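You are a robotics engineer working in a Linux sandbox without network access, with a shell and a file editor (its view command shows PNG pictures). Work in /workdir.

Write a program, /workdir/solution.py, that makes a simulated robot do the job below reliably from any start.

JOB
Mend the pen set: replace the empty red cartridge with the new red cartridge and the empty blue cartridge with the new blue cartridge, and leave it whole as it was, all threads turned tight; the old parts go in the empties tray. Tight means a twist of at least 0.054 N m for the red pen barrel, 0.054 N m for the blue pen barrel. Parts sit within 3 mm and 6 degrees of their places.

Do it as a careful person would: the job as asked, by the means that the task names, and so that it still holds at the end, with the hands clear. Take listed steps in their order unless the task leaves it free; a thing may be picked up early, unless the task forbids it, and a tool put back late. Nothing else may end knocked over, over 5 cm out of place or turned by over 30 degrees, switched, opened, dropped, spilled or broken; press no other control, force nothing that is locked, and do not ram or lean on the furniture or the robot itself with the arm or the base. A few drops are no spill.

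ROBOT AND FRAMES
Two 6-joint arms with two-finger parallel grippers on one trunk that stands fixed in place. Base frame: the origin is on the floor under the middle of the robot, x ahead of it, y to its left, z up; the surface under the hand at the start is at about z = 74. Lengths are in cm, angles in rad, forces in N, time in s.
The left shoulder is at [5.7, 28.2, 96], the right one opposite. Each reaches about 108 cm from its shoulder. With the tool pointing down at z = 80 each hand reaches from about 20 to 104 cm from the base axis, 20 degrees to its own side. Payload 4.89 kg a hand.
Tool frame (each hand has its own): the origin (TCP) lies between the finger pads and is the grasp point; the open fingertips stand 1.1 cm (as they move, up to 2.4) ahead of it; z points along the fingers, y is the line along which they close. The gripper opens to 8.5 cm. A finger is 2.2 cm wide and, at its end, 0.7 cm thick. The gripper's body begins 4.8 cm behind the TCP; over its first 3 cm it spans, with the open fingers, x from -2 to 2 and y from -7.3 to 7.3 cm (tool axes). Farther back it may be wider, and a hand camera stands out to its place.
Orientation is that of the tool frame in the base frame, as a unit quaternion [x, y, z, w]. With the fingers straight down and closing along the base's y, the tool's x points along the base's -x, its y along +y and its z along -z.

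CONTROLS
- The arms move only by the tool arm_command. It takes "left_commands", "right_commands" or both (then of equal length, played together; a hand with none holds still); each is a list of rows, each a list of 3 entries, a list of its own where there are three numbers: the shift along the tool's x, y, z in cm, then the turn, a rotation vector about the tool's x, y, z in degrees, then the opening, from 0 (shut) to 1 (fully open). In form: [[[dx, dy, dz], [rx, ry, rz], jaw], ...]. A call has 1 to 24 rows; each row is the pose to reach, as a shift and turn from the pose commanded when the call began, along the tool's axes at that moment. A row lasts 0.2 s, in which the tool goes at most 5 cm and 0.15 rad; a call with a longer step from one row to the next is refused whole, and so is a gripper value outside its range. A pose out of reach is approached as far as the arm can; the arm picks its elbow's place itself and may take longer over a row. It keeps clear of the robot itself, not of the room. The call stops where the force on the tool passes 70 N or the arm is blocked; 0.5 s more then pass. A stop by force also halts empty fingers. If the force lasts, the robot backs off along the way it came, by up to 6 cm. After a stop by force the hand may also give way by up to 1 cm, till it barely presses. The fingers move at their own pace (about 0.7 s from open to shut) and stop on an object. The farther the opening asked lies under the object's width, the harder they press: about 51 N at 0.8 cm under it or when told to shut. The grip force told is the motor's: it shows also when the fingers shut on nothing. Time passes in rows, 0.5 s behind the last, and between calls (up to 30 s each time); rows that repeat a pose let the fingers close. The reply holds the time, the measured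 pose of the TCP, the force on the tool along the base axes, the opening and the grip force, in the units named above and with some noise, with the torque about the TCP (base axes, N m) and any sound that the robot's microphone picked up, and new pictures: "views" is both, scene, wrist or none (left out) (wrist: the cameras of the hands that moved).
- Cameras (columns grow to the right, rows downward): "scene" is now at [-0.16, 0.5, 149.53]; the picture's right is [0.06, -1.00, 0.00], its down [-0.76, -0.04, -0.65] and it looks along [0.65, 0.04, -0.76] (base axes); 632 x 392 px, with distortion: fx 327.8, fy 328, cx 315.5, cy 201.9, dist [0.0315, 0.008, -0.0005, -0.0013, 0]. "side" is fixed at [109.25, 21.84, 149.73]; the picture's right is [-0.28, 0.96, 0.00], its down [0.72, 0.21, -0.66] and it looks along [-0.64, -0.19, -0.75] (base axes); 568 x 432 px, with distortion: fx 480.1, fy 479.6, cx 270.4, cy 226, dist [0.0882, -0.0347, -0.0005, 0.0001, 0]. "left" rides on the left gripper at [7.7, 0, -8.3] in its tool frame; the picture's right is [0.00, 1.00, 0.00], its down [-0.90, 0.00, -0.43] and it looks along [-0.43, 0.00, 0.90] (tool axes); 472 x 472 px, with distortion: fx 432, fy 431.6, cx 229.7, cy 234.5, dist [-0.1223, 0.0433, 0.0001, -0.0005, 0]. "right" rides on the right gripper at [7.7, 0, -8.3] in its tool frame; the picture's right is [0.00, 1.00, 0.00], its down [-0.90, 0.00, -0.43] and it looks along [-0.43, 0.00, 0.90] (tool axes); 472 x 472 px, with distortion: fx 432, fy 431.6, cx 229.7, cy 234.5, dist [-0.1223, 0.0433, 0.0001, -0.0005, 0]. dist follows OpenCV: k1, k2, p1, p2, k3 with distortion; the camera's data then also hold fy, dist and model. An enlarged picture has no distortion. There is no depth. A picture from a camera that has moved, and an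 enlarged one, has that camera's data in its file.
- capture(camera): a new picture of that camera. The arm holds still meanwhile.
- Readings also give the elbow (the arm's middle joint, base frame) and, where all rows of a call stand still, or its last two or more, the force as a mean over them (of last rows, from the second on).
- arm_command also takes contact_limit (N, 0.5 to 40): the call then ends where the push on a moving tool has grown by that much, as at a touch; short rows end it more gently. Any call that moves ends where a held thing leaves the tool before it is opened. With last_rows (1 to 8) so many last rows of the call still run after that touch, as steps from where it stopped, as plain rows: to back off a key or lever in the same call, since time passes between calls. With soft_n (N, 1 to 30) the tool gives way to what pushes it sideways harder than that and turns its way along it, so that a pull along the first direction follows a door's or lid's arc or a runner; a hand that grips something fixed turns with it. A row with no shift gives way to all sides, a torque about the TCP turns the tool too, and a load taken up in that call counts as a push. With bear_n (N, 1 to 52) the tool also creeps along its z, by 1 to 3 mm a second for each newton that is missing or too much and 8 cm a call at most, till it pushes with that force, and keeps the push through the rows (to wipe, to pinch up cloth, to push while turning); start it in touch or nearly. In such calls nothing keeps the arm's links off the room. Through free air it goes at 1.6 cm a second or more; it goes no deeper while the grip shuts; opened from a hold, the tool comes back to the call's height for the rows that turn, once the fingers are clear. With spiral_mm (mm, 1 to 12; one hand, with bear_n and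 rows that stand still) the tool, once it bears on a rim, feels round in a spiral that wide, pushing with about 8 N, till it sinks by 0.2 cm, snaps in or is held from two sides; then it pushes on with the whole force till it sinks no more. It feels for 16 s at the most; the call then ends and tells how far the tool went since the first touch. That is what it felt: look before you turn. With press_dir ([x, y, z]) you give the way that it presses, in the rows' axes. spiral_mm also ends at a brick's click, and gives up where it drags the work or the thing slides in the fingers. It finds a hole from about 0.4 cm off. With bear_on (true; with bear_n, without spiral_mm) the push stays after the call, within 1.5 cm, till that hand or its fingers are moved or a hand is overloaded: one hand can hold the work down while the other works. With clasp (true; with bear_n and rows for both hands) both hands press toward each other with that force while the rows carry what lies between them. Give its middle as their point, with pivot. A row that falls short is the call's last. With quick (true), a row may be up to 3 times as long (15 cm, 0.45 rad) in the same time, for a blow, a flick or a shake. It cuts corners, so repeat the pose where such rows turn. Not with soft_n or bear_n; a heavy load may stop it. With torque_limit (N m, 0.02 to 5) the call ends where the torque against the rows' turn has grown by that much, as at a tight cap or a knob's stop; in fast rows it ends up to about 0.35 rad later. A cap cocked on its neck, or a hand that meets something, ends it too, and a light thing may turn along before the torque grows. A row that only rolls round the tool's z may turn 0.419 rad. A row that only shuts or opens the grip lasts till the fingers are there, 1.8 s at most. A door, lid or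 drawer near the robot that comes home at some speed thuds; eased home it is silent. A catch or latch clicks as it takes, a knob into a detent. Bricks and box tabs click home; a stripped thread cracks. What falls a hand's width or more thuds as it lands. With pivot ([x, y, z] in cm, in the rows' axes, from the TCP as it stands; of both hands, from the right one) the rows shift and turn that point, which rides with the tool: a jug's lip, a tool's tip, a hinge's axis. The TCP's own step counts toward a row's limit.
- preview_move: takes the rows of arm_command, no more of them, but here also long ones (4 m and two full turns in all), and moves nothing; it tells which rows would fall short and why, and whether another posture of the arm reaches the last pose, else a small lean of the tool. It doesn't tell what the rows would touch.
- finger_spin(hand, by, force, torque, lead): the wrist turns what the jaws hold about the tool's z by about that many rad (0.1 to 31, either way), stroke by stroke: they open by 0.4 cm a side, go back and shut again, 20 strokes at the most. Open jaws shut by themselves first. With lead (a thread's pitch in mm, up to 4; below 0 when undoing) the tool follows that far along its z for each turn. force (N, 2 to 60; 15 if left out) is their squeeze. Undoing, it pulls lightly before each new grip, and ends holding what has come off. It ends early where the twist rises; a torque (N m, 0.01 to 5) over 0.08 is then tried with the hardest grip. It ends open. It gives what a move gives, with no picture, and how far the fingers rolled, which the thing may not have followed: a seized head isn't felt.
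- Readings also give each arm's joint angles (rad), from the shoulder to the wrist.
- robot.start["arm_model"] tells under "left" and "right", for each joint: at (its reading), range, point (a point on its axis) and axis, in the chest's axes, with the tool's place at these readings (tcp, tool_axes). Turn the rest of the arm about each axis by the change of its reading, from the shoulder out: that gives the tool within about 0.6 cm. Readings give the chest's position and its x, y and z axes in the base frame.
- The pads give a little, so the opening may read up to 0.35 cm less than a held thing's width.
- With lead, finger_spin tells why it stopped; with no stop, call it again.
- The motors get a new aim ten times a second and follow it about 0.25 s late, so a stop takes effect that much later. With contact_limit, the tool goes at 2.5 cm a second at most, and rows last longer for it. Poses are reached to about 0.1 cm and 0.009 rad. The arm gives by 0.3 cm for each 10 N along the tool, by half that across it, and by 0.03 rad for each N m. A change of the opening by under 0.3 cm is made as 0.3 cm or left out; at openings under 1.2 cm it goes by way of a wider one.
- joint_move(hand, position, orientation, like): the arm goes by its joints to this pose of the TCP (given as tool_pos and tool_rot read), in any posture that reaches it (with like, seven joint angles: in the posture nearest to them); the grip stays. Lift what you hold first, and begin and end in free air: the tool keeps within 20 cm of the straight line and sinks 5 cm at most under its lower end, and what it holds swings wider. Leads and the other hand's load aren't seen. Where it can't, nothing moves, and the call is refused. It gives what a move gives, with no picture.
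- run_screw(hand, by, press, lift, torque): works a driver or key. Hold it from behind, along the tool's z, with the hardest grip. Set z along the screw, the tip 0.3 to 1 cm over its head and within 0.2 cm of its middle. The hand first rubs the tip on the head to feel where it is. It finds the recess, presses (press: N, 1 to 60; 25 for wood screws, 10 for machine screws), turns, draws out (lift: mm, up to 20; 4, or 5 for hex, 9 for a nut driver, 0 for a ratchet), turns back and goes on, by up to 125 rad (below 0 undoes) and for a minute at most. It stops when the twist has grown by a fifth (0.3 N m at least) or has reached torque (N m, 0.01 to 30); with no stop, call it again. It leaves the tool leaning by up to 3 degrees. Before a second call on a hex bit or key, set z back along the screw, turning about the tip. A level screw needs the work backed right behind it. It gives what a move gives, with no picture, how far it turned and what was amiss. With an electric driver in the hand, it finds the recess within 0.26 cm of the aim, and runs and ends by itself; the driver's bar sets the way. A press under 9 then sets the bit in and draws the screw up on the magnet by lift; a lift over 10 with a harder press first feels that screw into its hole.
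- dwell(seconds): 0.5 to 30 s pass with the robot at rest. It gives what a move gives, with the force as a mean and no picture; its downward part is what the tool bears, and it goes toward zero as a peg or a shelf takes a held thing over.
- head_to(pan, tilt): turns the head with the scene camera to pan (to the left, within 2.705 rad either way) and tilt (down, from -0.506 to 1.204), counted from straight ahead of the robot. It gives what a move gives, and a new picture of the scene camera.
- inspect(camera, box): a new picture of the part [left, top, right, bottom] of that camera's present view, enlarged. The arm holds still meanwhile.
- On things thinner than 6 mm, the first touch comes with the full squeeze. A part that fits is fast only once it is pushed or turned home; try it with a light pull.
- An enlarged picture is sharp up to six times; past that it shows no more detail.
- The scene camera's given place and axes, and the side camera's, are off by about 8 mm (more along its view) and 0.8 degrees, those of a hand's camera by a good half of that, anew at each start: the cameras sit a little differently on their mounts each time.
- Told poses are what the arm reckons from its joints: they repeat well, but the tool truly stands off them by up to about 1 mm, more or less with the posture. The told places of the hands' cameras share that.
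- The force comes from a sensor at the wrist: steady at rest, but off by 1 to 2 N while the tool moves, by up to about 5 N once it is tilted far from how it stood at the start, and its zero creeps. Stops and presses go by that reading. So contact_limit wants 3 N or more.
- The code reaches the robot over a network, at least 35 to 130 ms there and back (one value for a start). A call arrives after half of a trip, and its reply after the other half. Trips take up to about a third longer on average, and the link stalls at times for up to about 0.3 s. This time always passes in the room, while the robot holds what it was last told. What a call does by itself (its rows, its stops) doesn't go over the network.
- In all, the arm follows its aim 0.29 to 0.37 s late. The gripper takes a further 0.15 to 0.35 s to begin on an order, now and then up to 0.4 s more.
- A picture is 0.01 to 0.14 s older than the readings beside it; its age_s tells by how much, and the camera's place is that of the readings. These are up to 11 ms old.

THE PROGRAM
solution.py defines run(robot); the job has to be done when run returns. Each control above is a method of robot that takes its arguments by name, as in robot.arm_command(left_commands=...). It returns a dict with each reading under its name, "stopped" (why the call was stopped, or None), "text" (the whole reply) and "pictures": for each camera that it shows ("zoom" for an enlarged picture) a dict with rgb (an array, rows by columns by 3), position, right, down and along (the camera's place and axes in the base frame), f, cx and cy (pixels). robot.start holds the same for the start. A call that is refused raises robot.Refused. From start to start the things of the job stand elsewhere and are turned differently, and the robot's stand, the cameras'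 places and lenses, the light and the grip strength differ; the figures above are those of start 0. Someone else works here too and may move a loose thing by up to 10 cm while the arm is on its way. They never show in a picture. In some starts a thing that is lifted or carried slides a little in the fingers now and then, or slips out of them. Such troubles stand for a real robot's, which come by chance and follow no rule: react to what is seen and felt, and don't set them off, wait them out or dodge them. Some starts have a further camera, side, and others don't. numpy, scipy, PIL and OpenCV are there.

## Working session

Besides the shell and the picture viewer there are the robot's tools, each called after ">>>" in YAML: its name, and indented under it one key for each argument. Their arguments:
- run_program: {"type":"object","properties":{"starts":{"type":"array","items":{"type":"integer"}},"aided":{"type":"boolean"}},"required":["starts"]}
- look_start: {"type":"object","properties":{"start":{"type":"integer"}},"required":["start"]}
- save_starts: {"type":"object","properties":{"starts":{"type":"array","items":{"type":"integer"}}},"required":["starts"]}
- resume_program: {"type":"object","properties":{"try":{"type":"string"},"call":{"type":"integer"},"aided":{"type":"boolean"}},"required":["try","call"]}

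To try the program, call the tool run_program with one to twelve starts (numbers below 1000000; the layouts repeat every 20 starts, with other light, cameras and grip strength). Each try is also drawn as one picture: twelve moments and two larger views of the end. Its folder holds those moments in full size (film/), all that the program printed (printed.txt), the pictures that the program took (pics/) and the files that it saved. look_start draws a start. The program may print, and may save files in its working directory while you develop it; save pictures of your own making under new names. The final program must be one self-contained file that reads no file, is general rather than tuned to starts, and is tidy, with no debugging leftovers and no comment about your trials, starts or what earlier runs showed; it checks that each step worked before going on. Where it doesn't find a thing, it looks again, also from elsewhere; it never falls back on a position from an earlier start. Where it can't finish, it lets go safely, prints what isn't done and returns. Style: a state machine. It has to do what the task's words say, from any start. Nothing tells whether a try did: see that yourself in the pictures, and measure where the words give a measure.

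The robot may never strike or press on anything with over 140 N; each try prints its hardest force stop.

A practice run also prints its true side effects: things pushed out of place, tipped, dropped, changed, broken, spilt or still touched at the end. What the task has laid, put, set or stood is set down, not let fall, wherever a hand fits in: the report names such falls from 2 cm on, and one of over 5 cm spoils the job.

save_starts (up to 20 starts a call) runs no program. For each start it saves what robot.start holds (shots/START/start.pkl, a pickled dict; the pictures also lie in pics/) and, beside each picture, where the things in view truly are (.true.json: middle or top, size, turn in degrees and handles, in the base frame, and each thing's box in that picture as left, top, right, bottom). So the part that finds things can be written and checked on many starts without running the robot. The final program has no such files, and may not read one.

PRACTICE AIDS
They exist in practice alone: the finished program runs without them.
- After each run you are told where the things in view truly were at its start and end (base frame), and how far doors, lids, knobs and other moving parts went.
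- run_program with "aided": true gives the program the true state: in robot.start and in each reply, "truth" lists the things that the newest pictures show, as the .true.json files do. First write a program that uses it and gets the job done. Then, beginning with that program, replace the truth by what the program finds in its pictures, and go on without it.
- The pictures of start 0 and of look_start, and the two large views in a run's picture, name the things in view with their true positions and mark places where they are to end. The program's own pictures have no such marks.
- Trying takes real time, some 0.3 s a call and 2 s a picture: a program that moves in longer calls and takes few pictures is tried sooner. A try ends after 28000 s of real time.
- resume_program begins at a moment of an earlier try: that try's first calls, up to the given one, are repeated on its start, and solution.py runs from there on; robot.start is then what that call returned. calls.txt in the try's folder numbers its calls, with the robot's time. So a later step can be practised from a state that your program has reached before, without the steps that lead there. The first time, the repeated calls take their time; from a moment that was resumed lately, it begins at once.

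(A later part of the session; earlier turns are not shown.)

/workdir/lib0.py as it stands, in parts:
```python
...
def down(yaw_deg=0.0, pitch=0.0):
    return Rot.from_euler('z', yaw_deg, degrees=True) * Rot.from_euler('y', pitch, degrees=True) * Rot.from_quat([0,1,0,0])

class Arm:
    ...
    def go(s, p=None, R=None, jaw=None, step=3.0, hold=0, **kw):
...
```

View /workdir/v/hand9.png

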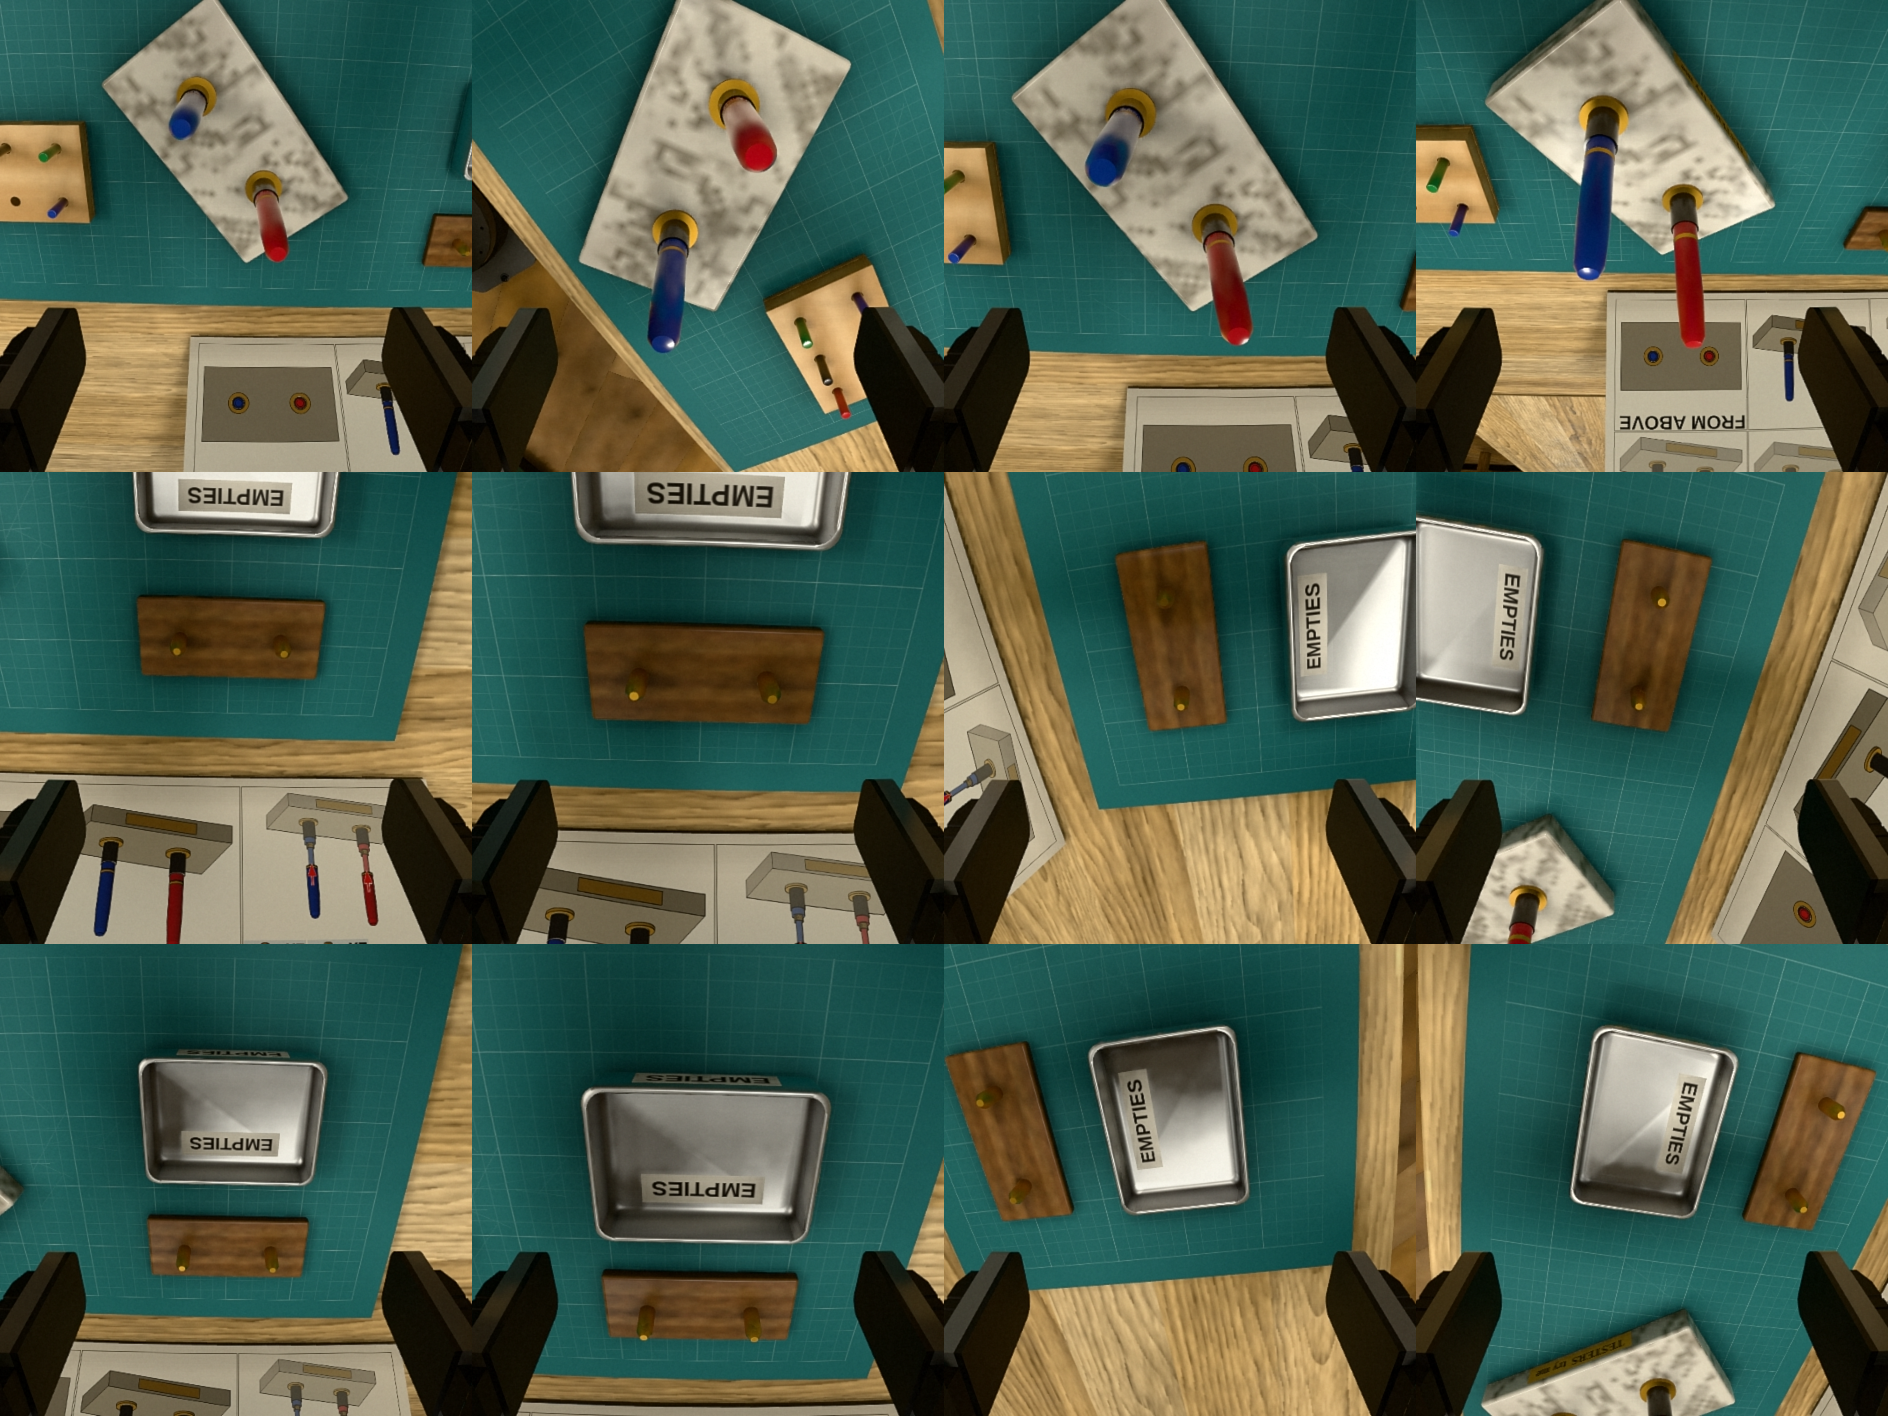

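```bash
cd /workdir && cat shots/0/pics/000_right.true.json | head -c 2500; cat > exp1.py <<'EOF'

def T(r):
    return {t['name']: t for t in r['truth'] if 'centre' in t}
def run(robot):
    known = T(robot.start)
    def upd(r, tag):
        for n,t in T(r).items():
            if n in known and np.linalg.norm(np.subtract(t['centre'],known[n]['centre']))>0.15 and not n.startswith('new'):
                print('MOVED', tag, 't', r.get('t'), n, known[n]['centre'], known[n]['yaw'], '->', t['centre'], t['yaw'])
            known[n]=t
    upd(robot.capture(camera='scene'),'s')
    print([n for n in known])
    R=Arm(robot,'right'); L=Arm(robot,'left')
    st=np.array(known['pen stand']['centre']); ho=np.array(known['cartridge holder']['centre'])
    upd(L.go([st[0],st[1],97],down(0),views='both'),'L1')
    b=known['red pen barrel']['centre']
    upd(L.go([b[0],b[1],92],down(0),views='both'),'L2')
    b=known['red pen barrel']['centre']
    upd(L.go([b[0],b[1],86],down(0),jaw=0.5,views='both'),'L3')
    L.go([b[0],b[1],97]); L.go([b[0]-5,b[1]+28,100])
    upd(R.go([ho[0],ho[1],92],down(0),views='both'),'R1')
    names=[n for n in known if 'cartridge' in n and 'holder' not in n and 'empty' not in n]
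    for n in names:
        c=known[n]['centre']
        upd(R.go([c[0],c[1],85],down(0),jaw=0.25,views='wrist',hold=1),'R2')
        c=known[n]['centre']
        R.go([c[0],c[1],85]); R.go([c[0],c[1],79.5],hold=1); r=R.go(jaw=0,views='wrist'); upd(r,'grip')
        def rel(r,tag):
            upd(r,tag); t=T(r).get(n)
            if t is None: print(n,tag,'unseen',r['right_grip_width'],r['stopped']); return
            d=np.subtract(t['centre'],r['right_tool_pos'])
            print(n,tag,r['t'],d.round(2),t['tilt'],r['right_grip_width'],r['stopped'] or '', r.get('heard',''))
        rel(r,'grip')
        rel(R.go([c[0],c[1],88],views='wrist'),'lift')
        if R.last['right_grip_width']>0.3:
            rel(R.go([c[0]-9,c[1]+16,88],views='wrist'),'carry')
        if R.last['right_grip_width']>0.3:
            rel(R.go([c[0],c[1],85],views='wrist'),'back')
        if R.last['right_grip_width']>0.3:
            rel(R.go([c[0],c[1],79.5],views='wrist',contact_limit=4),'down')
        R.go(jaw=0.25); R.go(R.p+[0,0,6])
    upd(robot.capture(camera='scene'),'end')
EOF
cat lib0.py exp1.py > solution.py
```

```text
{"time_s": 0.0, "things": [{"name": "pen stand", "centre": [60.7, 5.0, 77.3], "size": [18.0, 10.0, 5.0], "yaw": -93.0, "tilt": 0, "foot_top_z": [74.8, 79.8], "box": [360, 29, 480, 169]}, {"name": "red nib section", "centre": [60.9, 9.2, 79.3], "size": [1.6, 1.5, 4.1], "yaw": -93.0, "tilt": 0, "foot_top_z": [77.2, 81.3]}, {"name": "red cartridge", "centre": [61.3, -17.0, 77.1], "size": [0.7, 0.7, 3.8], "yaw": -91.0, "tilt": 0, "foot_top_z": [75.2, 79.0], "box": [203, 106, 215, 123]}, {"name": "red pen barrel", "centre": [60.9, 9.2, 84.2], "size": [1.6, 1.5, 7.2], "yaw": -93.0, "tilt": 0, "foot_top_z": [80.6, 87.9]}, {"name": "blue nib section", "centre": [60.5, 0.8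, 79.3], "size": [1.6, 1.5, 4.1], "yaw": -93.0, "tilt": 0, "foot_top_z": [77.2, 81.3], "box": [445, 98, 464, 121]}, {"name": "blue cartridge", "centre": [65.8, -9.1, 77.1], "size": [0.7, 0.7, 3.8], "yaw": -91.0, "tilt": 0, "foot_top_z": [75.2, 79.0], "box": [303, 163, 318, 181]}, {"name": "blue pen barrel", "centre": [60.5, 0.8, 84.2], "size": [1.6, 1.5, 7.2], "yaw": -93.0, "tilt": 0, "foot_top_z": [80.6, 87.9], "box": [450, 100, 479, 132]}, {"name": "empties tray", "top": [59.6, 27.5, 75.2], "size": [9.2, 6.6], "yaw": -91.0}, {"name": "black cartridge", "centre": [61.4, -13.0, 77.1], "size": [0.7, 0.7, 3.8], "yaw": -91.0, "tilt": 0, "foot_top_z": [75.2, 79.0], "box": [256, 107, 268, 123]}, {"name": "green cartridge", "centre": [61.4, -9.0, 77.1], "size": [0.7, 0.7, 3.8], "yaw": -91.0, "tilt": 0, "foot_top_z": [75.2, 79.0], "box": [307, 108, 324, 124]}, {"name": "cartridge holder", "centre": [63.6, -13.0, 75.6], "size": [12.0, 8.0, 1.7], "yaw": -91.0, "tilt": 0, "foot_top_z": [74.8, 76.5], "box": [183, 86, 341, 188]}, {"name": "empties tray", "centre": [59.6, 27.5, 76.0], "size": [10.0, 7.5, 2.5], "yaw": -91.0, "tilt": 0, "foot_top_z": [74.8, 77.3]}, {"name": "teal work mat", "centre": [62.8, 7.5, 74.4], "size": [64.0, 28.0, 0.8], "yaw": -91.0, "tilt": 0, "foot_top_z": [74.0, 74.8], "box": [105, -14, 480, 273]}, {"name": "barrel rest", "centre": [69.6, 27.4, 76.2], "size": [11.0, 5.0, 2.8], "yaw": -91.0, "tilt": 0, "foot_top_z": [74.8, 77.6]}, {"name": "tester pen leaflet", "centre": [89.7, 8.3, 87.3], "size": [42.0, 19.3, 26.5], "yaw": -89.0, "tilt": 0, "foot_top_z": [74.0, 100.5], "box": [255, 296, 480, 485]}]}
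```

>>> run_program:
  starts: [0,1,2,3,4,5,6,7,8,9,10,11]
  aided: true

```text
start 0: the program ran to its end; ended at 79 s after 48 calls; force stops 0; side effects: none; picture: runs/013_start0/film.png
truly, at the start (base frame, cm): pen stand middle [60.7, 5.0, 77.3], turned -93.0 degrees; red nib section middle [60.9, 9.2, 79.3], turned -93.0 degrees; red cartridge middle [61.3, -17.0, 77.1], turned -91.0 degrees; red pen barrel middle [60.9, 9.2, 84.2], turned -93.0 degrees; blue nib section middle [60.5, 0.8, 79.3], turned -93.0 degrees; blue cartridge middle [65.8, -9.1, 77.1], turned -91.0 degrees; blue pen barrel middle [60.5, 0.8, 84.2], turned -93.0 degrees; empties tray top [59.6, 27.5, 75.2], turned -91.0 degrees; black cartridge middle [61.4, -13.0, 77.1], turned -91.0 degrees; green cartridge middle [61.4, -9.0, 77.1], turned -91.0 degrees; cartridge holder middle [63.6, -13.0, 75.6], turned -91.0 degrees; empties tray middle [59.6, 27.5, 76.0], turned -91.0 degrees; teal work mat middle [62.8, 7.5, 74.4], turned -91.0 degrees; barrel rest middle [69.6, 27.4, 76.2], turned -91.0 degrees; tester pen leaflet middle [89.7, 8.3, 87.3], turned -89.0 degrees
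truly, at the end (base frame, cm): pen stand middle [57.0, 11.7, 77.3], turned -113.0 degrees; red nib section middle [58.7, 15.5, 79.2], turned -113.0 degrees; red cartridge middle [61.4, -16.9, 77.1], turned -91.0 degrees; red pen barrel middle [58.7, 15.5, 84.2], turned -113.0 degrees; blue nib section middle [55.4, 7.8, 79.2], turned -113.0 degrees; blue cartridge middle [65.8, -9.1, 77.1], turned -91.0 degrees; blue pen barrel middle [55.4, 7.8, 84.2], turned -113.0 degrees; empties tray top [59.6, 27.5, 75.2], turned -91.0 degrees; green cartridge middle [61.5, -9.0, 77.1], turned -91.0 degrees; black cartridge middle [61.4, -13.0, 77.1], turned -91.0 degrees; cartridge holder middle [63.6, -13.0, 75.6], turned -91.0 degrees; teal work mat middle [62.8, 7.5, 74.4], turned -91.0 degrees; empties tray middle [59.6, 27.5, 76.0], turned -91.0 degrees; barrel rest middle [69.6, 27.4, 76.2], turned -91.0 degrees; tester pen leaflet middle [89.7, 8.3, 87.3], turned -89.0 degrees
ft t 35.9 blue cartridge [65.8, -9.1, 77.1] -91.0 -> [65.8, -9.1, 85.6] -91.0
blue cartridge lift 35.9 [-0.02 -0.05 -2.41] 0 0.73  
MOVED carry t 38.0 pen stand [60.7, 5.0, 77.3] -93.0 -> [57.0, 11.7, 77.3] -113.0
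MOVED carry t 38.0 red nib section [60.9, 9.2, 79.3] -93.0 -> [58.6, 15.6, 79.3] -113.0
MOVED carry t 38.0 red pen barrel [60.9, 9.2, 84.2] -93.0 -> [58.6, 15.6, 84.3] -113.0
MOVED carry t 38.0 blue nib section [60.5, 0.8, 79.3] -93.0 -> [55.4, 7.8, 79.3] -113.0
MOVED carry t 38.0 blue cartridge [65.8, -9.1, 85.6] -91.0 -> [57.0, 6.8, 85.7] -91.0
MOVED carry t 38.0 blue pen barrel [60.5, 0.8, 84.2] -93.0 -> [55.3, 7.9, 84.3] -113.0
blue cartridge carry 38.0 [ 0.05 -0.02 -2.4 ] 0 0.73  
MOVED back t 40.2 red nib section [58.6, 15.6, 79.3] -113.0 -> [58.7, 15.5, 79.2] -113.0
MOVED back t 40.2 red pen barrel [58.6, 15.6, 84.3] -113.0 -> [58.7, 15.5, 84.2] -113.0
MOVED back t 40.2 blue cartridge [57.0, 6.8, 85.7] -91.0 -> [65.9, -9.1, 82.6] -91.0
MOVED back t 40.2 blue pen barrel [55.3, 7.9, 84.3] -113.0 -> [55.4, 7.8, 84.2] -113.0
blue cartridge back 40.2 [ 0.04 -0.03 -2.46] 0 0.73  
MOVED down t 43.2 blue cartridge [65.9, -9.1, 82.6] -91.0 -> [65.8, -9.1, 77.1] -91.0
blue cartridge down 43.2 [-0.03 -0.04 -2.39] 0 0.73  
black cartridge grip 51.0 [-0.02 -0.06 -2.37] 0 0.73  
MOVED lift t 52.4 black cartridge [61.4, -13.0, 77.1] -91.0 -> [61.4, -13.0, 85.6] -91.0
black cartridge lift 52.4 [-0.02 -0.06 -2.41] 0 0.73  
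MOVED carry t 54.5 black cartridge [61.4, -13.0, 85.6] -91.0 -> [52.4, 3.0, 85.6] -91.0
black cartridge carry 54.5 [ 0.   -0.04 -2.41] 0 0.73  
MOVED back t 56.7 black cartridge [52.4, 3.0, 85.6] -91.0 -> [61.4, -13.0, 82.6] -91.0
black cartridge back 56.7 [ 0.   -0.01 -2.39] 0 0.73  
MOVED down t 59.7 black cartridge [61.4, -13.0, 82.6] -91.0 -> [61.4, -13.0, 77.2] -91.0
black cartridge down 59.7 [-0.04 -0.02 -2.36] 0 0.73  
green cartridge grip 67.4 [ 0.   -0.03 -2.46] 0 0.73  
MOVED lift t 68.8 green cartridge [61.4, -9.0, 77.1] -91.0 -> [61.5, -9.0, 85.6] -91.0
green cartridge lift 68.8 [ 0.09 -0.03 -2.43] 0 0.73  
MOVED carry t 70.9 green cartridge [61.5, -9.0, 85.6] -91.0 -> [52.5, 7.0, 85.6] -91.0
green cartridge carry 70.9 [ 0.11 -0.04 -2.46] 0 0.73  
MOVED back t 73.1 green cartridge [52.5, 7.0, 85.6] -91.0 -> [61.5, -8.9, 82.6] -91.0
green cartridge back 73.1 [ 0.04  0.01 -2.43] 0 0.73  
MOVED down t 76.0 green cartridge [61.5, -8.9, 82.6] -91.0 -> [61.5, -9.0, 77.1] -91.0
green cartridge down 76.0 [ 0.07 -0.04 -2.45] 0 0.73

start 1: the program ran to its end; ended at 77 s after 48 calls; force stops 0; side effects: none; picture: runs/013_start1/film.png
truly, at the start (base frame, cm): pen stand middle [61.3, -2.6, 77.3], turned -99.0 degrees; red nib section middle [61.9, 1.6, 79.3], turned -99.0 degrees; red cartridge middle [62.4, -26.3, 77.1], turned -90.0 degrees; red pen barrel middle [61.9, 1.6, 84.2], turned -99.0 degrees; blue nib section middle [60.6, -6.7, 79.3], turned -99.0 degrees; blue cartridge middle [66.8, -18.2, 77.1], turned -90.0 degrees; blue pen barrel middle [60.6, -6.7, 84.2], turned -99.0 degrees; empties tray top [60.1, 18.2, 75.2], turned -90.0 degrees; black cartridge middle [62.4, -22.3, 77.1], turned -90.0 degrees; green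 cartridge middle [62.4, -18.3, 77.1], turned -90.0 degrees; cartridge holder middle [64.6, -22.2, 75.6], turned -90.0 degrees; empties tray middle [60.1, 18.2, 76.0], turned -90.0 degrees; barrel rest middle [70.1, 18.3, 76.2], turned -90.0 degrees; tester pen leaflet middle [89.2, 0.3, 87.3], turned -91.0 degrees; teal work mat middle [63.6, -1.7, 74.4], turned -90.0 degrees
truly, at the end (base frame, cm): pen stand middle [58.1, 1.7, 77.3], turned -117.0 degrees; red nib section middle [60.1, 5.5, 79.2], turned -117.0 degrees; red cartridge middle [62.5, -26.3, 77.1], turned -90.0 degrees; red pen barrel middle [60.1, 5.5, 84.2], turned -117.0 degrees; blue nib section middle [56.2, -2.0, 79.2], turned -117.0 degrees; blue cartridge middle [66.8, -18.4, 77.1], turned -89.0 degrees; blue pen barrel middle [56.2, -2.0, 84.2], turned -117.0 degrees; empties tray top [60.1, 18.2, 75.2], turned -90.0 degrees; green cartridge middle [62.3, -18.4, 77.1], turned -89.0 degrees; black cartridge middle [62.4, -22.3, 77.1], turned -89.0 degrees; cartridge holder middle [64.6, -22.3, 75.6], turned -90.0 degrees; teal work mat middle [63.6, -1.7, 74.4], turned -90.0 degrees; empties tray middle [60.1, 18.2, 76.0], turned -90.0 degrees; barrel rest middle [70.1, 18.3, 76.2], turned -90.0 degrees; tester pen leaflet middle [89.2, 0.3, 87.3], turned -91.0 degrees
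ge back 23.4 [-0.01 -0.05 -2.33] 0 0.71  
MOVED down t 26.3 red cartridge [62.4, -26.3, 82.7] -90.0 -> [62.5, -26.3, 77.1] -90.0
red cartridge down 26.3 [ 0.07 -0.04 -2.39] 0 0.71  
blue cartridge grip 34.1 [-0.01 -0.02 -2.39] 0 0.71  
MOVED lift t 35.4 blue cartridge [66.8, -18.3, 77.1] -90.0 -> [66.7, -18.3, 85.6] -90.0
blue cartridge lift 35.4 [-0.08  0.   -2.37] 0 0.71  
MOVED carry t 37.5 pen stand [61.3, -2.6, 77.3] -99.0 -> [58.1, 1.7, 77.3] -117.0
MOVED carry t 37.5 red nib section [61.9, 1.6, 79.3] -99.0 -> [60.1, 5.5, 79.3] -117.0
MOVED carry t 37.5 red pen barrel [61.9, 1.6, 84.2] -99.0 -> [60.0, 5.5, 84.3] -117.0
MOVED carry t 37.5 blue nib section [60.6, -6.7, 79.3] -99.0 -> [56.2, -2.0, 79.3] -117.0
MOVED carry t 37.5 blue cartridge [66.7, -18.3, 85.6] -90.0 -> [57.9, -2.4, 85.7] -90.0
MOVED carry t 37.5 blue pen barrel [60.6, -6.7, 84.2] -99.0 -> [56.2, -2.0, 84.3] -117.0
blue cartridge carry 37.5 [-0.05 -0.04 -2.39] 0 0.71  
MOVED back t 39.6 blue cartridge [57.9, -2.4, 85.7] -90.0 -> [66.8, -18.4, 82.6] -90.0
blue cartridge back 39.6 [ 0.   -0.06 -2.45] 0 0.71  
MOVED down t 42.5 blue cartridge [66.8, -18.4, 82.6] -90.0 -> [66.8, -18.3, 77.1] -90.0
blue cartridge down 42.5 [-0.02  0.   -2.41] 0 0.71  
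black cartridge grip 50.0 [-0.02  0.   -2.44] 0 0.71  
MOVED lift t 51.3 black cartridge [62.4, -22.3, 77.1] -90.0 -> [62.4, -22.3, 85.6] -90.0
black cartridge lift 51.3 [-0.04 -0.03 -2.46] 0 0.71  
MOVED carry t 53.4 black cartridge [62.4, -22.3, 85.6] -90.0 -> [53.4, -6.3, 85.6] -90.0
black cartridge carry 53.4 [ 0.01 -0.04 -2.41] 0 0.71  
MOVED back t 55.5 black cartridge [53.4, -6.3, 85.6] -90.0 -> [62.4, -22.3, 82.6] -90.0
black cartridge back 55.5 [ 0.   -0.01 -2.45] 0 0.71  
MOVED down t 58.4 black cartridge [62.4, -22.3, 82.6] -90.0 -> [62.4, -22.3, 77.1] -90.0
black cartridge down 58.4 [-0.04 -0.02 -2.4 ] 0 0.71  
green cartridge grip 65.9 [-0.03 -0.01 -2.39] 0 0.71  
MOVED lift t 67.2 green cartridge [62.4, -18.4, 77.1] -90.0 -> [62.3, -18.4, 85.6] -90.0
green cartridge lift 67.2 [-0.08  0.   -2.43] 0 0.71  
MOVED carry t 69.3 green cartridge [62.3, -18.4, 85.6] -90.0 -> [53.3, -2.3, 85.6] -90.0
green cartridge carry 69.3 [-0.08  0.05 -2.4 ] 0 0.71  
MOVED back t 71.4 green cartridge [53.3, -2.3, 85.6] -90.0 -> [62.4, -18.4, 82.6] -90.0
green cartridge back 71.4 [-0.06  0.   -2.4 ] 0 0.71  
MOVED down t 74.3 green cartridge [62.4, -18.4, 82.6] -90.0 -> [62.3, -18.4, 77.1] -90.0
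green cartridge down 74.3 [-0.13 -0.03 -2.4 ] 0 0.71

start 2: the program ran to its end; ended at 74 s after 48 calls; force stops 0; side effects: none; picture: runs/013_start2/film.png
truly, at the start (base frame, cm): pen stand middle [77.1, 1.2, 77.3], turned -108.0 degrees; red nib section middle [78.5, 5.2, 79.3], turned -108.0 degrees; red cartridge middle [77.4, -25.3, 77.1], turned -89.0 degrees; red pen barrel middle [78.5, 5.2, 84.2], turned -108.0 degrees; blue nib section middle [75.8, -2.8, 79.3], turned -108.0 degrees; blue cartridge middle [81.8, -17.3, 77.1], turned -89.0 degrees; blue pen barrel middle [75.8, -2.8, 84.2], turned -108.0 degrees; empties tray top [74.6, 19.2, 75.2], turned -89.0 degrees; empties tray middle [74.6, 19.2, 76.0], turned -89.0 degrees; green cartridge middle [77.4, -17.3, 77.1], turned -89.0 degrees; black cartridge middle [77.4, -21.3, 77.1], turned -89.0 degrees; barrel rest middle [84.6, 19.3, 76.2], turned -89.0 degrees; cartridge holder middle [79.6, -21.3, 75.6], turned -89.0 degrees; teal work mat middle [78.4, -0.8, 74.4], turned -89.0 degrees
truly, at the end (base frame, cm): pen stand middle [75.8, 4.4, 77.3], turned -122.0 degrees; red nib section middle [78.0, 8.0, 79.2], turned -122.0 degrees; red cartridge middle [77.3, -24.9, 77.1], turned -89.0 degrees; red pen barrel middle [78.0, 8.0, 84.2], turned -122.0 degrees; blue nib section middle [73.6, 0.9, 79.2], turned -122.0 degrees; blue cartridge middle [81.8, -17.0, 77.1], turned -90.0 degrees; blue pen barrel middle [73.6, 0.9, 84.2], turned -122.0 degrees; empties tray top [74.6, 19.6, 75.2], turned -88.0 degrees; black cartridge middle [77.4, -20.9, 77.1], turned -90.0 degrees; green cartridge middle [77.4, -17.0, 77.1], turned -89.0 degrees; cartridge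 holder middle [79.6, -21.0, 75.6], turned -90.0 degrees; teal work mat middle [78.4, -0.8, 74.4], turned -89.0 degrees; empties tray middle [74.6, 19.6, 76.0], turned -88.0 degrees; barrel rest middle [84.6, 19.3, 76.2], turned -89.0 degrees; tester pen leaflet middle [105.0, 0.6, 87.3], turned -90.0 degrees; club box leaflet middle [91.9, -22.0, 56.8], turned -90.0 degrees
e lift 34.1 [-0.06  0.   -2.36] 0 0.7  
MOVED carry t 36.2 pen stand [77.1, 1.2, 77.3] -108.0 -> [75.8, 4.4, 77.3] -122.0
MOVED carry t 36.2 red nib section [78.5, 5.2, 79.3] -108.0 -> [78.0, 8.0, 79.2] -122.0
MOVED carry t 36.2 red pen barrel [78.5, 5.2, 84.2] -108.0 -> [78.0, 8.0, 84.2] -122.0
MOVED carry t 36.2 blue nib section [75.8, -2.8, 79.3] -108.0 -> [73.6, 0.9, 79.2] -122.0
MOVED carry t 36.2 blue cartridge [81.7, -17.1, 85.6] -90.0 -> [72.6, -1.3, 85.6] -90.0
MOVED carry t 36.2 blue pen barrel [75.8, -2.8, 84.2] -108.0 -> [73.6, 0.9, 84.2] -122.0
MOVED carry t 36.2 empties tray [74.6, 19.2, 76.0] -89.0 -> [74.6, 19.6, 76.0] -88.0
blue cartridge carry 36.2 [-0.07  0.02 -2.39] 0 0.7  
MOVED back t 38.2 blue cartridge [72.6, -1.3, 85.6] -90.0 -> [81.8, -17.2, 82.6] -90.0
blue cartridge back 38.2 [ 0.01  0.   -2.37] 0 0.7  
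MOVED down t 41.1 blue cartridge [81.8, -17.2, 82.6] -90.0 -> [81.8, -17.2, 77.2] -90.0
blue cartridge down 41.1 [ 0.01 -0.03 -2.34] 0 0.7  
MOVED grip t 47.9 red cartridge [77.5, -25.2, 77.1] -89.0 -> [77.3, -25.0, 77.1] -89.0
MOVED grip t 47.9 blue cartridge [81.8, -17.2, 77.1] -90.0 -> [81.8, -17.0, 77.1] -90.0
MOVED grip t 47.9 black cartridge [77.4, -21.2, 77.1] -90.0 -> [77.4, -21.0, 77.1] -90.0
green cartridge grip 47.9 [ 0.06  0.03 -2.45] 0 0.7  
MOVED lift t 49.2 green cartridge [77.4, -17.1, 77.1] -89.0 -> [77.4, -17.1, 85.5] -89.0
green cartridge lift 49.2 [ 0.06  0.06 -2.43] 0 0.7  
MOVED carry t 51.2 green cartridge [77.4, -17.1, 85.5] -89.0 -> [68.4, -1.2, 85.6] -89.0
green cartridge carry 51.2 [ 0.05 -0.02 -2.41] 0 0.7  
MOVED back t 53.3 green cartridge [68.4, -1.2, 85.6] -89.0 -> [77.4, -17.2, 82.5] -89.0
green cartridge back 53.3 [ 0.06 -0.01 -2.47] 0 0.7  
MOVED down t 56.1 green cartridge [77.4, -17.2, 82.5] -89.0 -> [77.4, -17.1, 77.1] -89.0
green cartridge down 56.1 [ 0.02  0.04 -2.44] 0 0.7  
black cartridge grip 63.1 [ 0.03  0.06 -2.41] 0 0.7  
MOVED lift t 64.4 black cartridge [77.4, -20.9, 77.1] -90.0 -> [77.4, -20.9, 85.6] -90.0
black cartridge lift 64.4 [ 0.03  0.04 -2.43] 0 0.7  
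MOVED carry t 66.4 black cartridge [77.4, -20.9, 85.6] -90.0 -> [68.4, -5.0, 85.5] -90.0
black cartridge carry 66.4 [ 0.03 -0.02 -2.47] 0 0.7  
MOVED back t 68.5 black cartridge [68.4, -5.0, 85.5] -90.0 -> [77.4, -21.0, 82.6] -90.0
black cartridge back 68.5 [ 0.04 -0.02 -2.42] 0 0.7  
MOVED down t 71.3 black cartridge [77.4, -21.0, 82.6] -90.0 -> [77.4, -20.9, 77.1] -90.0
black cartridge down 71.3 [-0.02  0.06 -2.43] 0 0.7

start 3: the program ran to its end; ended at 77 s after 48 calls; force stops 0; side effects: none; picture: runs/013_start3/film.png
truly, at the start (base frame, cm): pen stand middle [78.1, 5.3, 77.3], turned -101.0 degrees; red nib section middle [78.9, 9.4, 79.3], turned -101.0 degrees; red cartridge middle [71.9, -16.5, 77.1], turned -90.0 degrees; red pen barrel middle [78.9, 9.4, 84.2], turned -101.0 degrees; blue nib section middle [77.3, 1.2, 79.3], turned -101.0 degrees; blue cartridge middle [76.3, -8.5, 77.1], turned -90.0 degrees; blue pen barrel middle [77.3, 1.2, 84.2], turned -101.0 degrees; empties tray top [65.9, 6.4, 75.2], turned -95.0 degrees; black cartridge middle [71.9, -12.5, 77.1], turned -90.0 degrees; green cartridge middle [71.9, -8.5, 77.1], turned -90.0 degrees; cartridge holder middle [74.1, -12.5, 75.6], turned -90.0 degrees; barrel rest middle [79.4, 28.0, 76.2], turned -90.0 degrees; empties tray middle [65.9, 6.4, 76.0], turned -95.0 degrees; teal work mat middle [73.0, 8.0, 74.4], turned -90.0 degrees
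truly, at the end (base frame, cm): pen stand middle [78.1, 5.3, 77.3], turned -101.0 degrees; red nib section middle [78.9, 9.4, 79.3], turned -101.0 degrees; red cartridge middle [71.9, -16.5, 77.1], turned -90.0 degrees; red pen barrel middle [78.9, 9.4, 84.2], turned -101.0 degrees; blue nib section middle [77.3, 1.2, 79.3], turned -101.0 degrees; blue cartridge middle [76.3, -8.5, 77.1], turned -90.0 degrees; blue pen barrel middle [77.3, 1.2, 84.2], turned -101.0 degrees; empties tray top [65.9, 6.4, 75.2], turned -95.0 degrees; green cartridge middle [71.9, -8.5, 77.1], turned -92.0 degrees; black cartridge middle [71.9, -12.5, 77.1], turned -90.0 degrees; cartridge holder middle [74.1, -12.5, 75.6], turned -90.0 degrees; empties tray middle [65.9, 6.4, 76.0], turned -95.0 degrees; teal work mat middle [73.0, 8.0, 74.4], turned -90.0 degrees; barrel rest middle [79.4, 28.0, 76.2], turned -90.0 degrees; tester pen leaflet middle [99.8, 1.6, 87.3], turned -90.0 degrees
y', 'teal work mat']
red cartridge grip 17.1 [ 0.02 -0.06 -2.38] 0 0.73  
MOVED lift t 18.3 red cartridge [71.9, -16.5, 77.1] -90.0 -> [71.9, -16.5, 85.6] -90.0
red cartridge lift 18.3 [ 0.07 -0.05 -2.39] 0 0.73  
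MOVED carry t 20.4 red cartridge [71.9, -16.5, 85.6] -90.0 -> [62.9, -0.5, 85.6] -90.0
red cartridge carry 20.4 [ 0.07 -0.05 -2.41] 0 0.73  
MOVED back t 22.4 red cartridge [62.9, -0.5, 85.6] -90.0 -> [71.9, -16.5, 82.6] -90.0
red cartridge back 22.4 [ 0.03  0.02 -2.42] 0 0.73  
MOVED down t 25.3 red cartridge [71.9, -16.5, 82.6] -90.0 -> [71.9, -16.5, 77.1] -90.0
red cartridge down 25.3 [ 0.   -0.04 -2.42] 0 0.73  
blue cartridge grip 33.2 [ 0.   -0.06 -2.42] 0 0.73  
MOVED lift t 34.5 blue cartridge [76.3, -8.5, 77.1] -90.0 -> [76.3, -8.5, 85.6] -90.0
blue cartridge lift 34.5 [ 0.   -0.05 -2.39] 0 0.73  
MOVED carry t 36.5 blue cartridge [76.3, -8.5, 85.6] -90.0 -> [67.2, 7.6, 85.6] -90.0
blue cartridge carry 36.5 [-0.01  0.02 -2.4 ] 0 0.73  
MOVED back t 38.6 blue cartridge [67.2, 7.6, 85.6] -90.0 -> [76.3, -8.5, 82.6] -90.0
blue cartridge back 38.6 [ 0.03 -0.04 -2.37] 0 0.73  
MOVED down t 41.5 blue cartridge [76.3, -8.5, 82.6] -90.0 -> [76.3, -8.5, 77.1] -90.0
blue cartridge down 41.5 [ 0.04 -0.03 -2.42] 0 0.73  
black cartridge grip 48.5 [ 0.01 -0.03 -2.43] 0 0.73  
MOVED lift t 49.8 black cartridge [71.9, -12.5, 77.1] -90.0 -> [71.9, -12.5, 85.6] -90.0
black cartridge lift 49.8 [ 0.   -0.04 -2.43] 0 0.73  
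MOVED carry t 52.0 black cartridge [71.9, -12.5, 85.6] -90.0 -> [62.9, 3.5, 85.6] -90.0
black cartridge carry 52.0 [ 0.01 -0.06 -2.41] 0 0.73  
MOVED back t 54.1 black cartridge [62.9, 3.5, 85.6] -90.0 -> [71.9, -12.5, 82.5] -90.0
black cartridge back 54.1 [ 0.02 -0.02 -2.46] 0 0.73  
MOVED down t 56.9 black cartridge [71.9, -12.5, 82.5] -90.0 -> [71.9, -12.5, 77.1] -90.0
black cartridge down 56.9 [ 0.02 -0.04 -2.42] 0 0.73  
green cartridge grip 64.0 [ 0.08 -0.03 -2.41] 0 0.73  
MOVED lift t 65.3 green cartridge [71.9, -8.5, 77.1] -90.0 -> [72.0, -8.5, 85.5] -90.0
green cartridge lift 65.3 [ 0.15 -0.04 -2.44] 0 0.73  
MOVED carry t 68.2 green cartridge [72.0, -8.5, 85.5] -90.0 -> [62.9, 7.5, 85.6] -90.0
green cartridge carry 68.2 [ 0.08 -0.02 -2.47] 0 0.73  
MOVED back t 71.1 green cartridge [62.9, 7.5, 85.6] -90.0 -> [71.9, -8.4, 82.6] -90.0
green cartridge back 71.1 [ 0.03 -0.02 -2.4 ] 0 0.73  
MOVED down t 74.0 green cartridge [71.9, -8.4, 82.6] -90.0 -> [71.9, -8.4, 77.2] -91.0
green cartridge down 74.0 [ 0.05  0.05 -2.32] 0 0.73

start 4: the program ran to its end; ended at 78 s after 48 calls; force stops 0; side effects: none; picture: runs/013_start4/film.png
truly, at the start (base frame, cm): pen stand middle [67.2, 7.5, 77.3], turned -77.0 degrees; red nib section middle [66.2, 11.6, 79.3], turned -77.0 degrees; red cartridge middle [67.3, -13.9, 77.1], turned -88.0 degrees; red pen barrel middle [66.2, 11.6, 84.2], turned -77.0 degrees; blue nib section middle [68.1, 3.5, 79.3], turned -77.0 degrees; blue cartridge middle [71.5, -5.7, 77.1], turned -88.0 degrees; blue pen barrel middle [68.1, 3.5, 84.2], turned -77.0 degrees; empties tray top [63.7, 30.6, 75.2], turned -88.0 degrees; black cartridge middle [67.2, -9.9, 77.1], turned -88.0 degrees; green cartridge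 middle [67.1, -5.9, 77.1], turned -88.0 degrees; cartridge holder middle [69.4, -9.8, 75.6], turned -88.0 degrees; empties tray middle [63.7, 30.6, 76.0], turned -88.0 degrees; barrel rest middle [73.7, 30.8, 76.2], turned -88.0 degrees; teal work mat middle [67.8, 10.7, 74.4], turned -88.0 degrees
truly, at the end (base frame, cm): pen stand middle [63.3, 16.4, 77.3], turned -91.0 degrees; red nib section middle [63.4, 20.6, 79.2], turned -91.0 degrees; red cartridge middle [67.4, -13.6, 77.1], turned -86.0 degrees; red pen barrel middle [63.4, 20.6, 84.2], turned -91.0 degrees; blue nib section middle [63.2, 12.2, 79.2], turned -91.0 degrees; blue cartridge middle [71.5, -5.6, 77.1], turned -87.0 degrees; blue pen barrel middle [63.2, 12.2, 84.2], turned -91.0 degrees; empties tray top [63.7, 30.6, 75.2], turned -89.0 degrees; green cartridge middle [67.1, -5.6, 77.1], turned -88.0 degrees; black cartridge middle [67.2, -9.6, 77.1], turned -87.0 degrees; cartridge holder middle [69.4, -9.6, 75.6], turned -88.0 degrees; teal work mat middle [67.8, 10.7, 74.4], turned -88.0 degrees; empties tray middle [63.7, 30.6, 76.0], turned -89.0 degrees; barrel rest middle [73.7, 30.8, 76.2], turned -88.0 degrees; tester pen leaflet middle [95.7, 13.8, 87.3], turned -92.0 degrees
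9 [ 0.05  0.04 -2.37] 0 0.71  
MOVED grip t 34.9 green cartridge [67.1, -5.9, 77.1] -88.0 -> [67.1, -5.7, 77.1] -88.0
MOVED grip t 34.9 black cartridge [67.2, -9.9, 77.1] -88.0 -> [67.2, -9.7, 77.1] -87.0
blue cartridge grip 34.9 [ 0.02  0.07 -2.47] 0 0.71  
MOVED lift t 36.2 blue cartridge [71.5, -5.6, 77.1] -88.0 -> [71.5, -5.6, 85.6] -88.0
blue cartridge lift 36.2 [ 0.02  0.05 -2.41] 0 0.71  
MOVED carry t 38.4 pen stand [67.2, 7.5, 77.3] -77.0 -> [63.3, 16.4, 77.3] -91.0
MOVED carry t 38.4 red nib section [66.2, 11.6, 79.3] -77.0 -> [63.4, 20.6, 79.3] -91.0
MOVED carry t 38.4 red pen barrel [66.2, 11.6, 84.2] -77.0 -> [63.4, 20.7, 84.2] -91.0
MOVED carry t 38.4 blue nib section [68.1, 3.5, 79.3] -77.0 -> [63.2, 12.2, 79.3] -91.0
MOVED carry t 38.4 blue cartridge [71.5, -5.6, 85.6] -88.0 -> [62.5, 10.1, 85.6] -88.0
MOVED carry t 38.4 blue pen barrel [68.1, 3.5, 84.2] -77.0 -> [63.2, 12.3, 84.3] -91.0
blue cartridge carry 38.4 [ 0.02  0.07 -2.38] 0 0.71  
MOVED back t 40.5 blue cartridge [62.5, 10.1, 85.6] -88.0 -> [71.5, -5.7, 82.6] -87.0
blue cartridge back 40.5 [ 0.01 -0.03 -2.44] 0 0.71  
MOVED down t 43.4 blue cartridge [71.5, -5.7, 82.6] -87.0 -> [71.5, -5.6, 77.1] -87.0
blue cartridge down 43.4 [ 0.    0.08 -2.43] 0 0.71  
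black cartridge grip 51.1 [-0.04 -0.03 -2.4 ] 0 0.71  
MOVED lift t 52.4 black cartridge [67.2, -9.7, 77.1] -87.0 -> [67.2, -9.7, 85.6] -87.0
black cartridge lift 52.4 [ 0.01 -0.01 -2.38] 0 0.71  
MOVED carry t 54.6 black cartridge [67.2, -9.7, 85.6] -87.0 -> [58.1, 6.3, 85.6] -87.0
black cartridge carry 54.6 [-0.02 -0.04 -2.42] 0 0.71  
MOVED back t 56.7 black cartridge [58.1, 6.3, 85.6] -87.0 -> [67.2, -9.7, 82.6] -87.0
black cartridge back 56.7 [-0.04 -0.03 -2.41] 0 0.71  
MOVED down t 59.6 black cartridge [67.2, -9.7, 82.6] -87.0 -> [67.2, -9.6, 77.1] -87.0
black cartridge down 59.6 [-0.01  0.04 -2.42] 0 0.71  
green cartridge grip 67.2 [ 0.   -0.02 -2.43] 0 0.71  
MOVED lift t 68.5 green cartridge [67.1, -5.7, 77.1] -88.0 -> [67.1, -5.7, 85.6] -88.0
green cartridge lift 68.5 [ 0.04 -0.04 -2.39] 0 0.71  
MOVED carry t 70.7 green cartridge [67.1, -5.7, 85.6] -88.0 -> [58.0, 10.4, 85.5] -88.0
green cartridge carry 70.7 [-0.01  0.   -2.46] 0 0.71  
MOVED back t 72.8 green cartridge [58.0, 10.4, 85.5] -88.0 -> [67.1, -5.7, 82.6] -88.0
green cartridge back 72.8 [ 0.01 -0.05 -2.4 ] 0 0.71  
MOVED down t 75.7 green cartridge [67.1, -5.7, 82.6] -88.0 -> [67.1, -5.6, 77.1] -88.0
green cartridge down 75.7 [ 0.01  0.02 -2.43] 0 0.71

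start 5: the program ran to its end; ended at 76 s after 48 calls; force stops 0; side effects: none; picture: runs/013_start5/film.png
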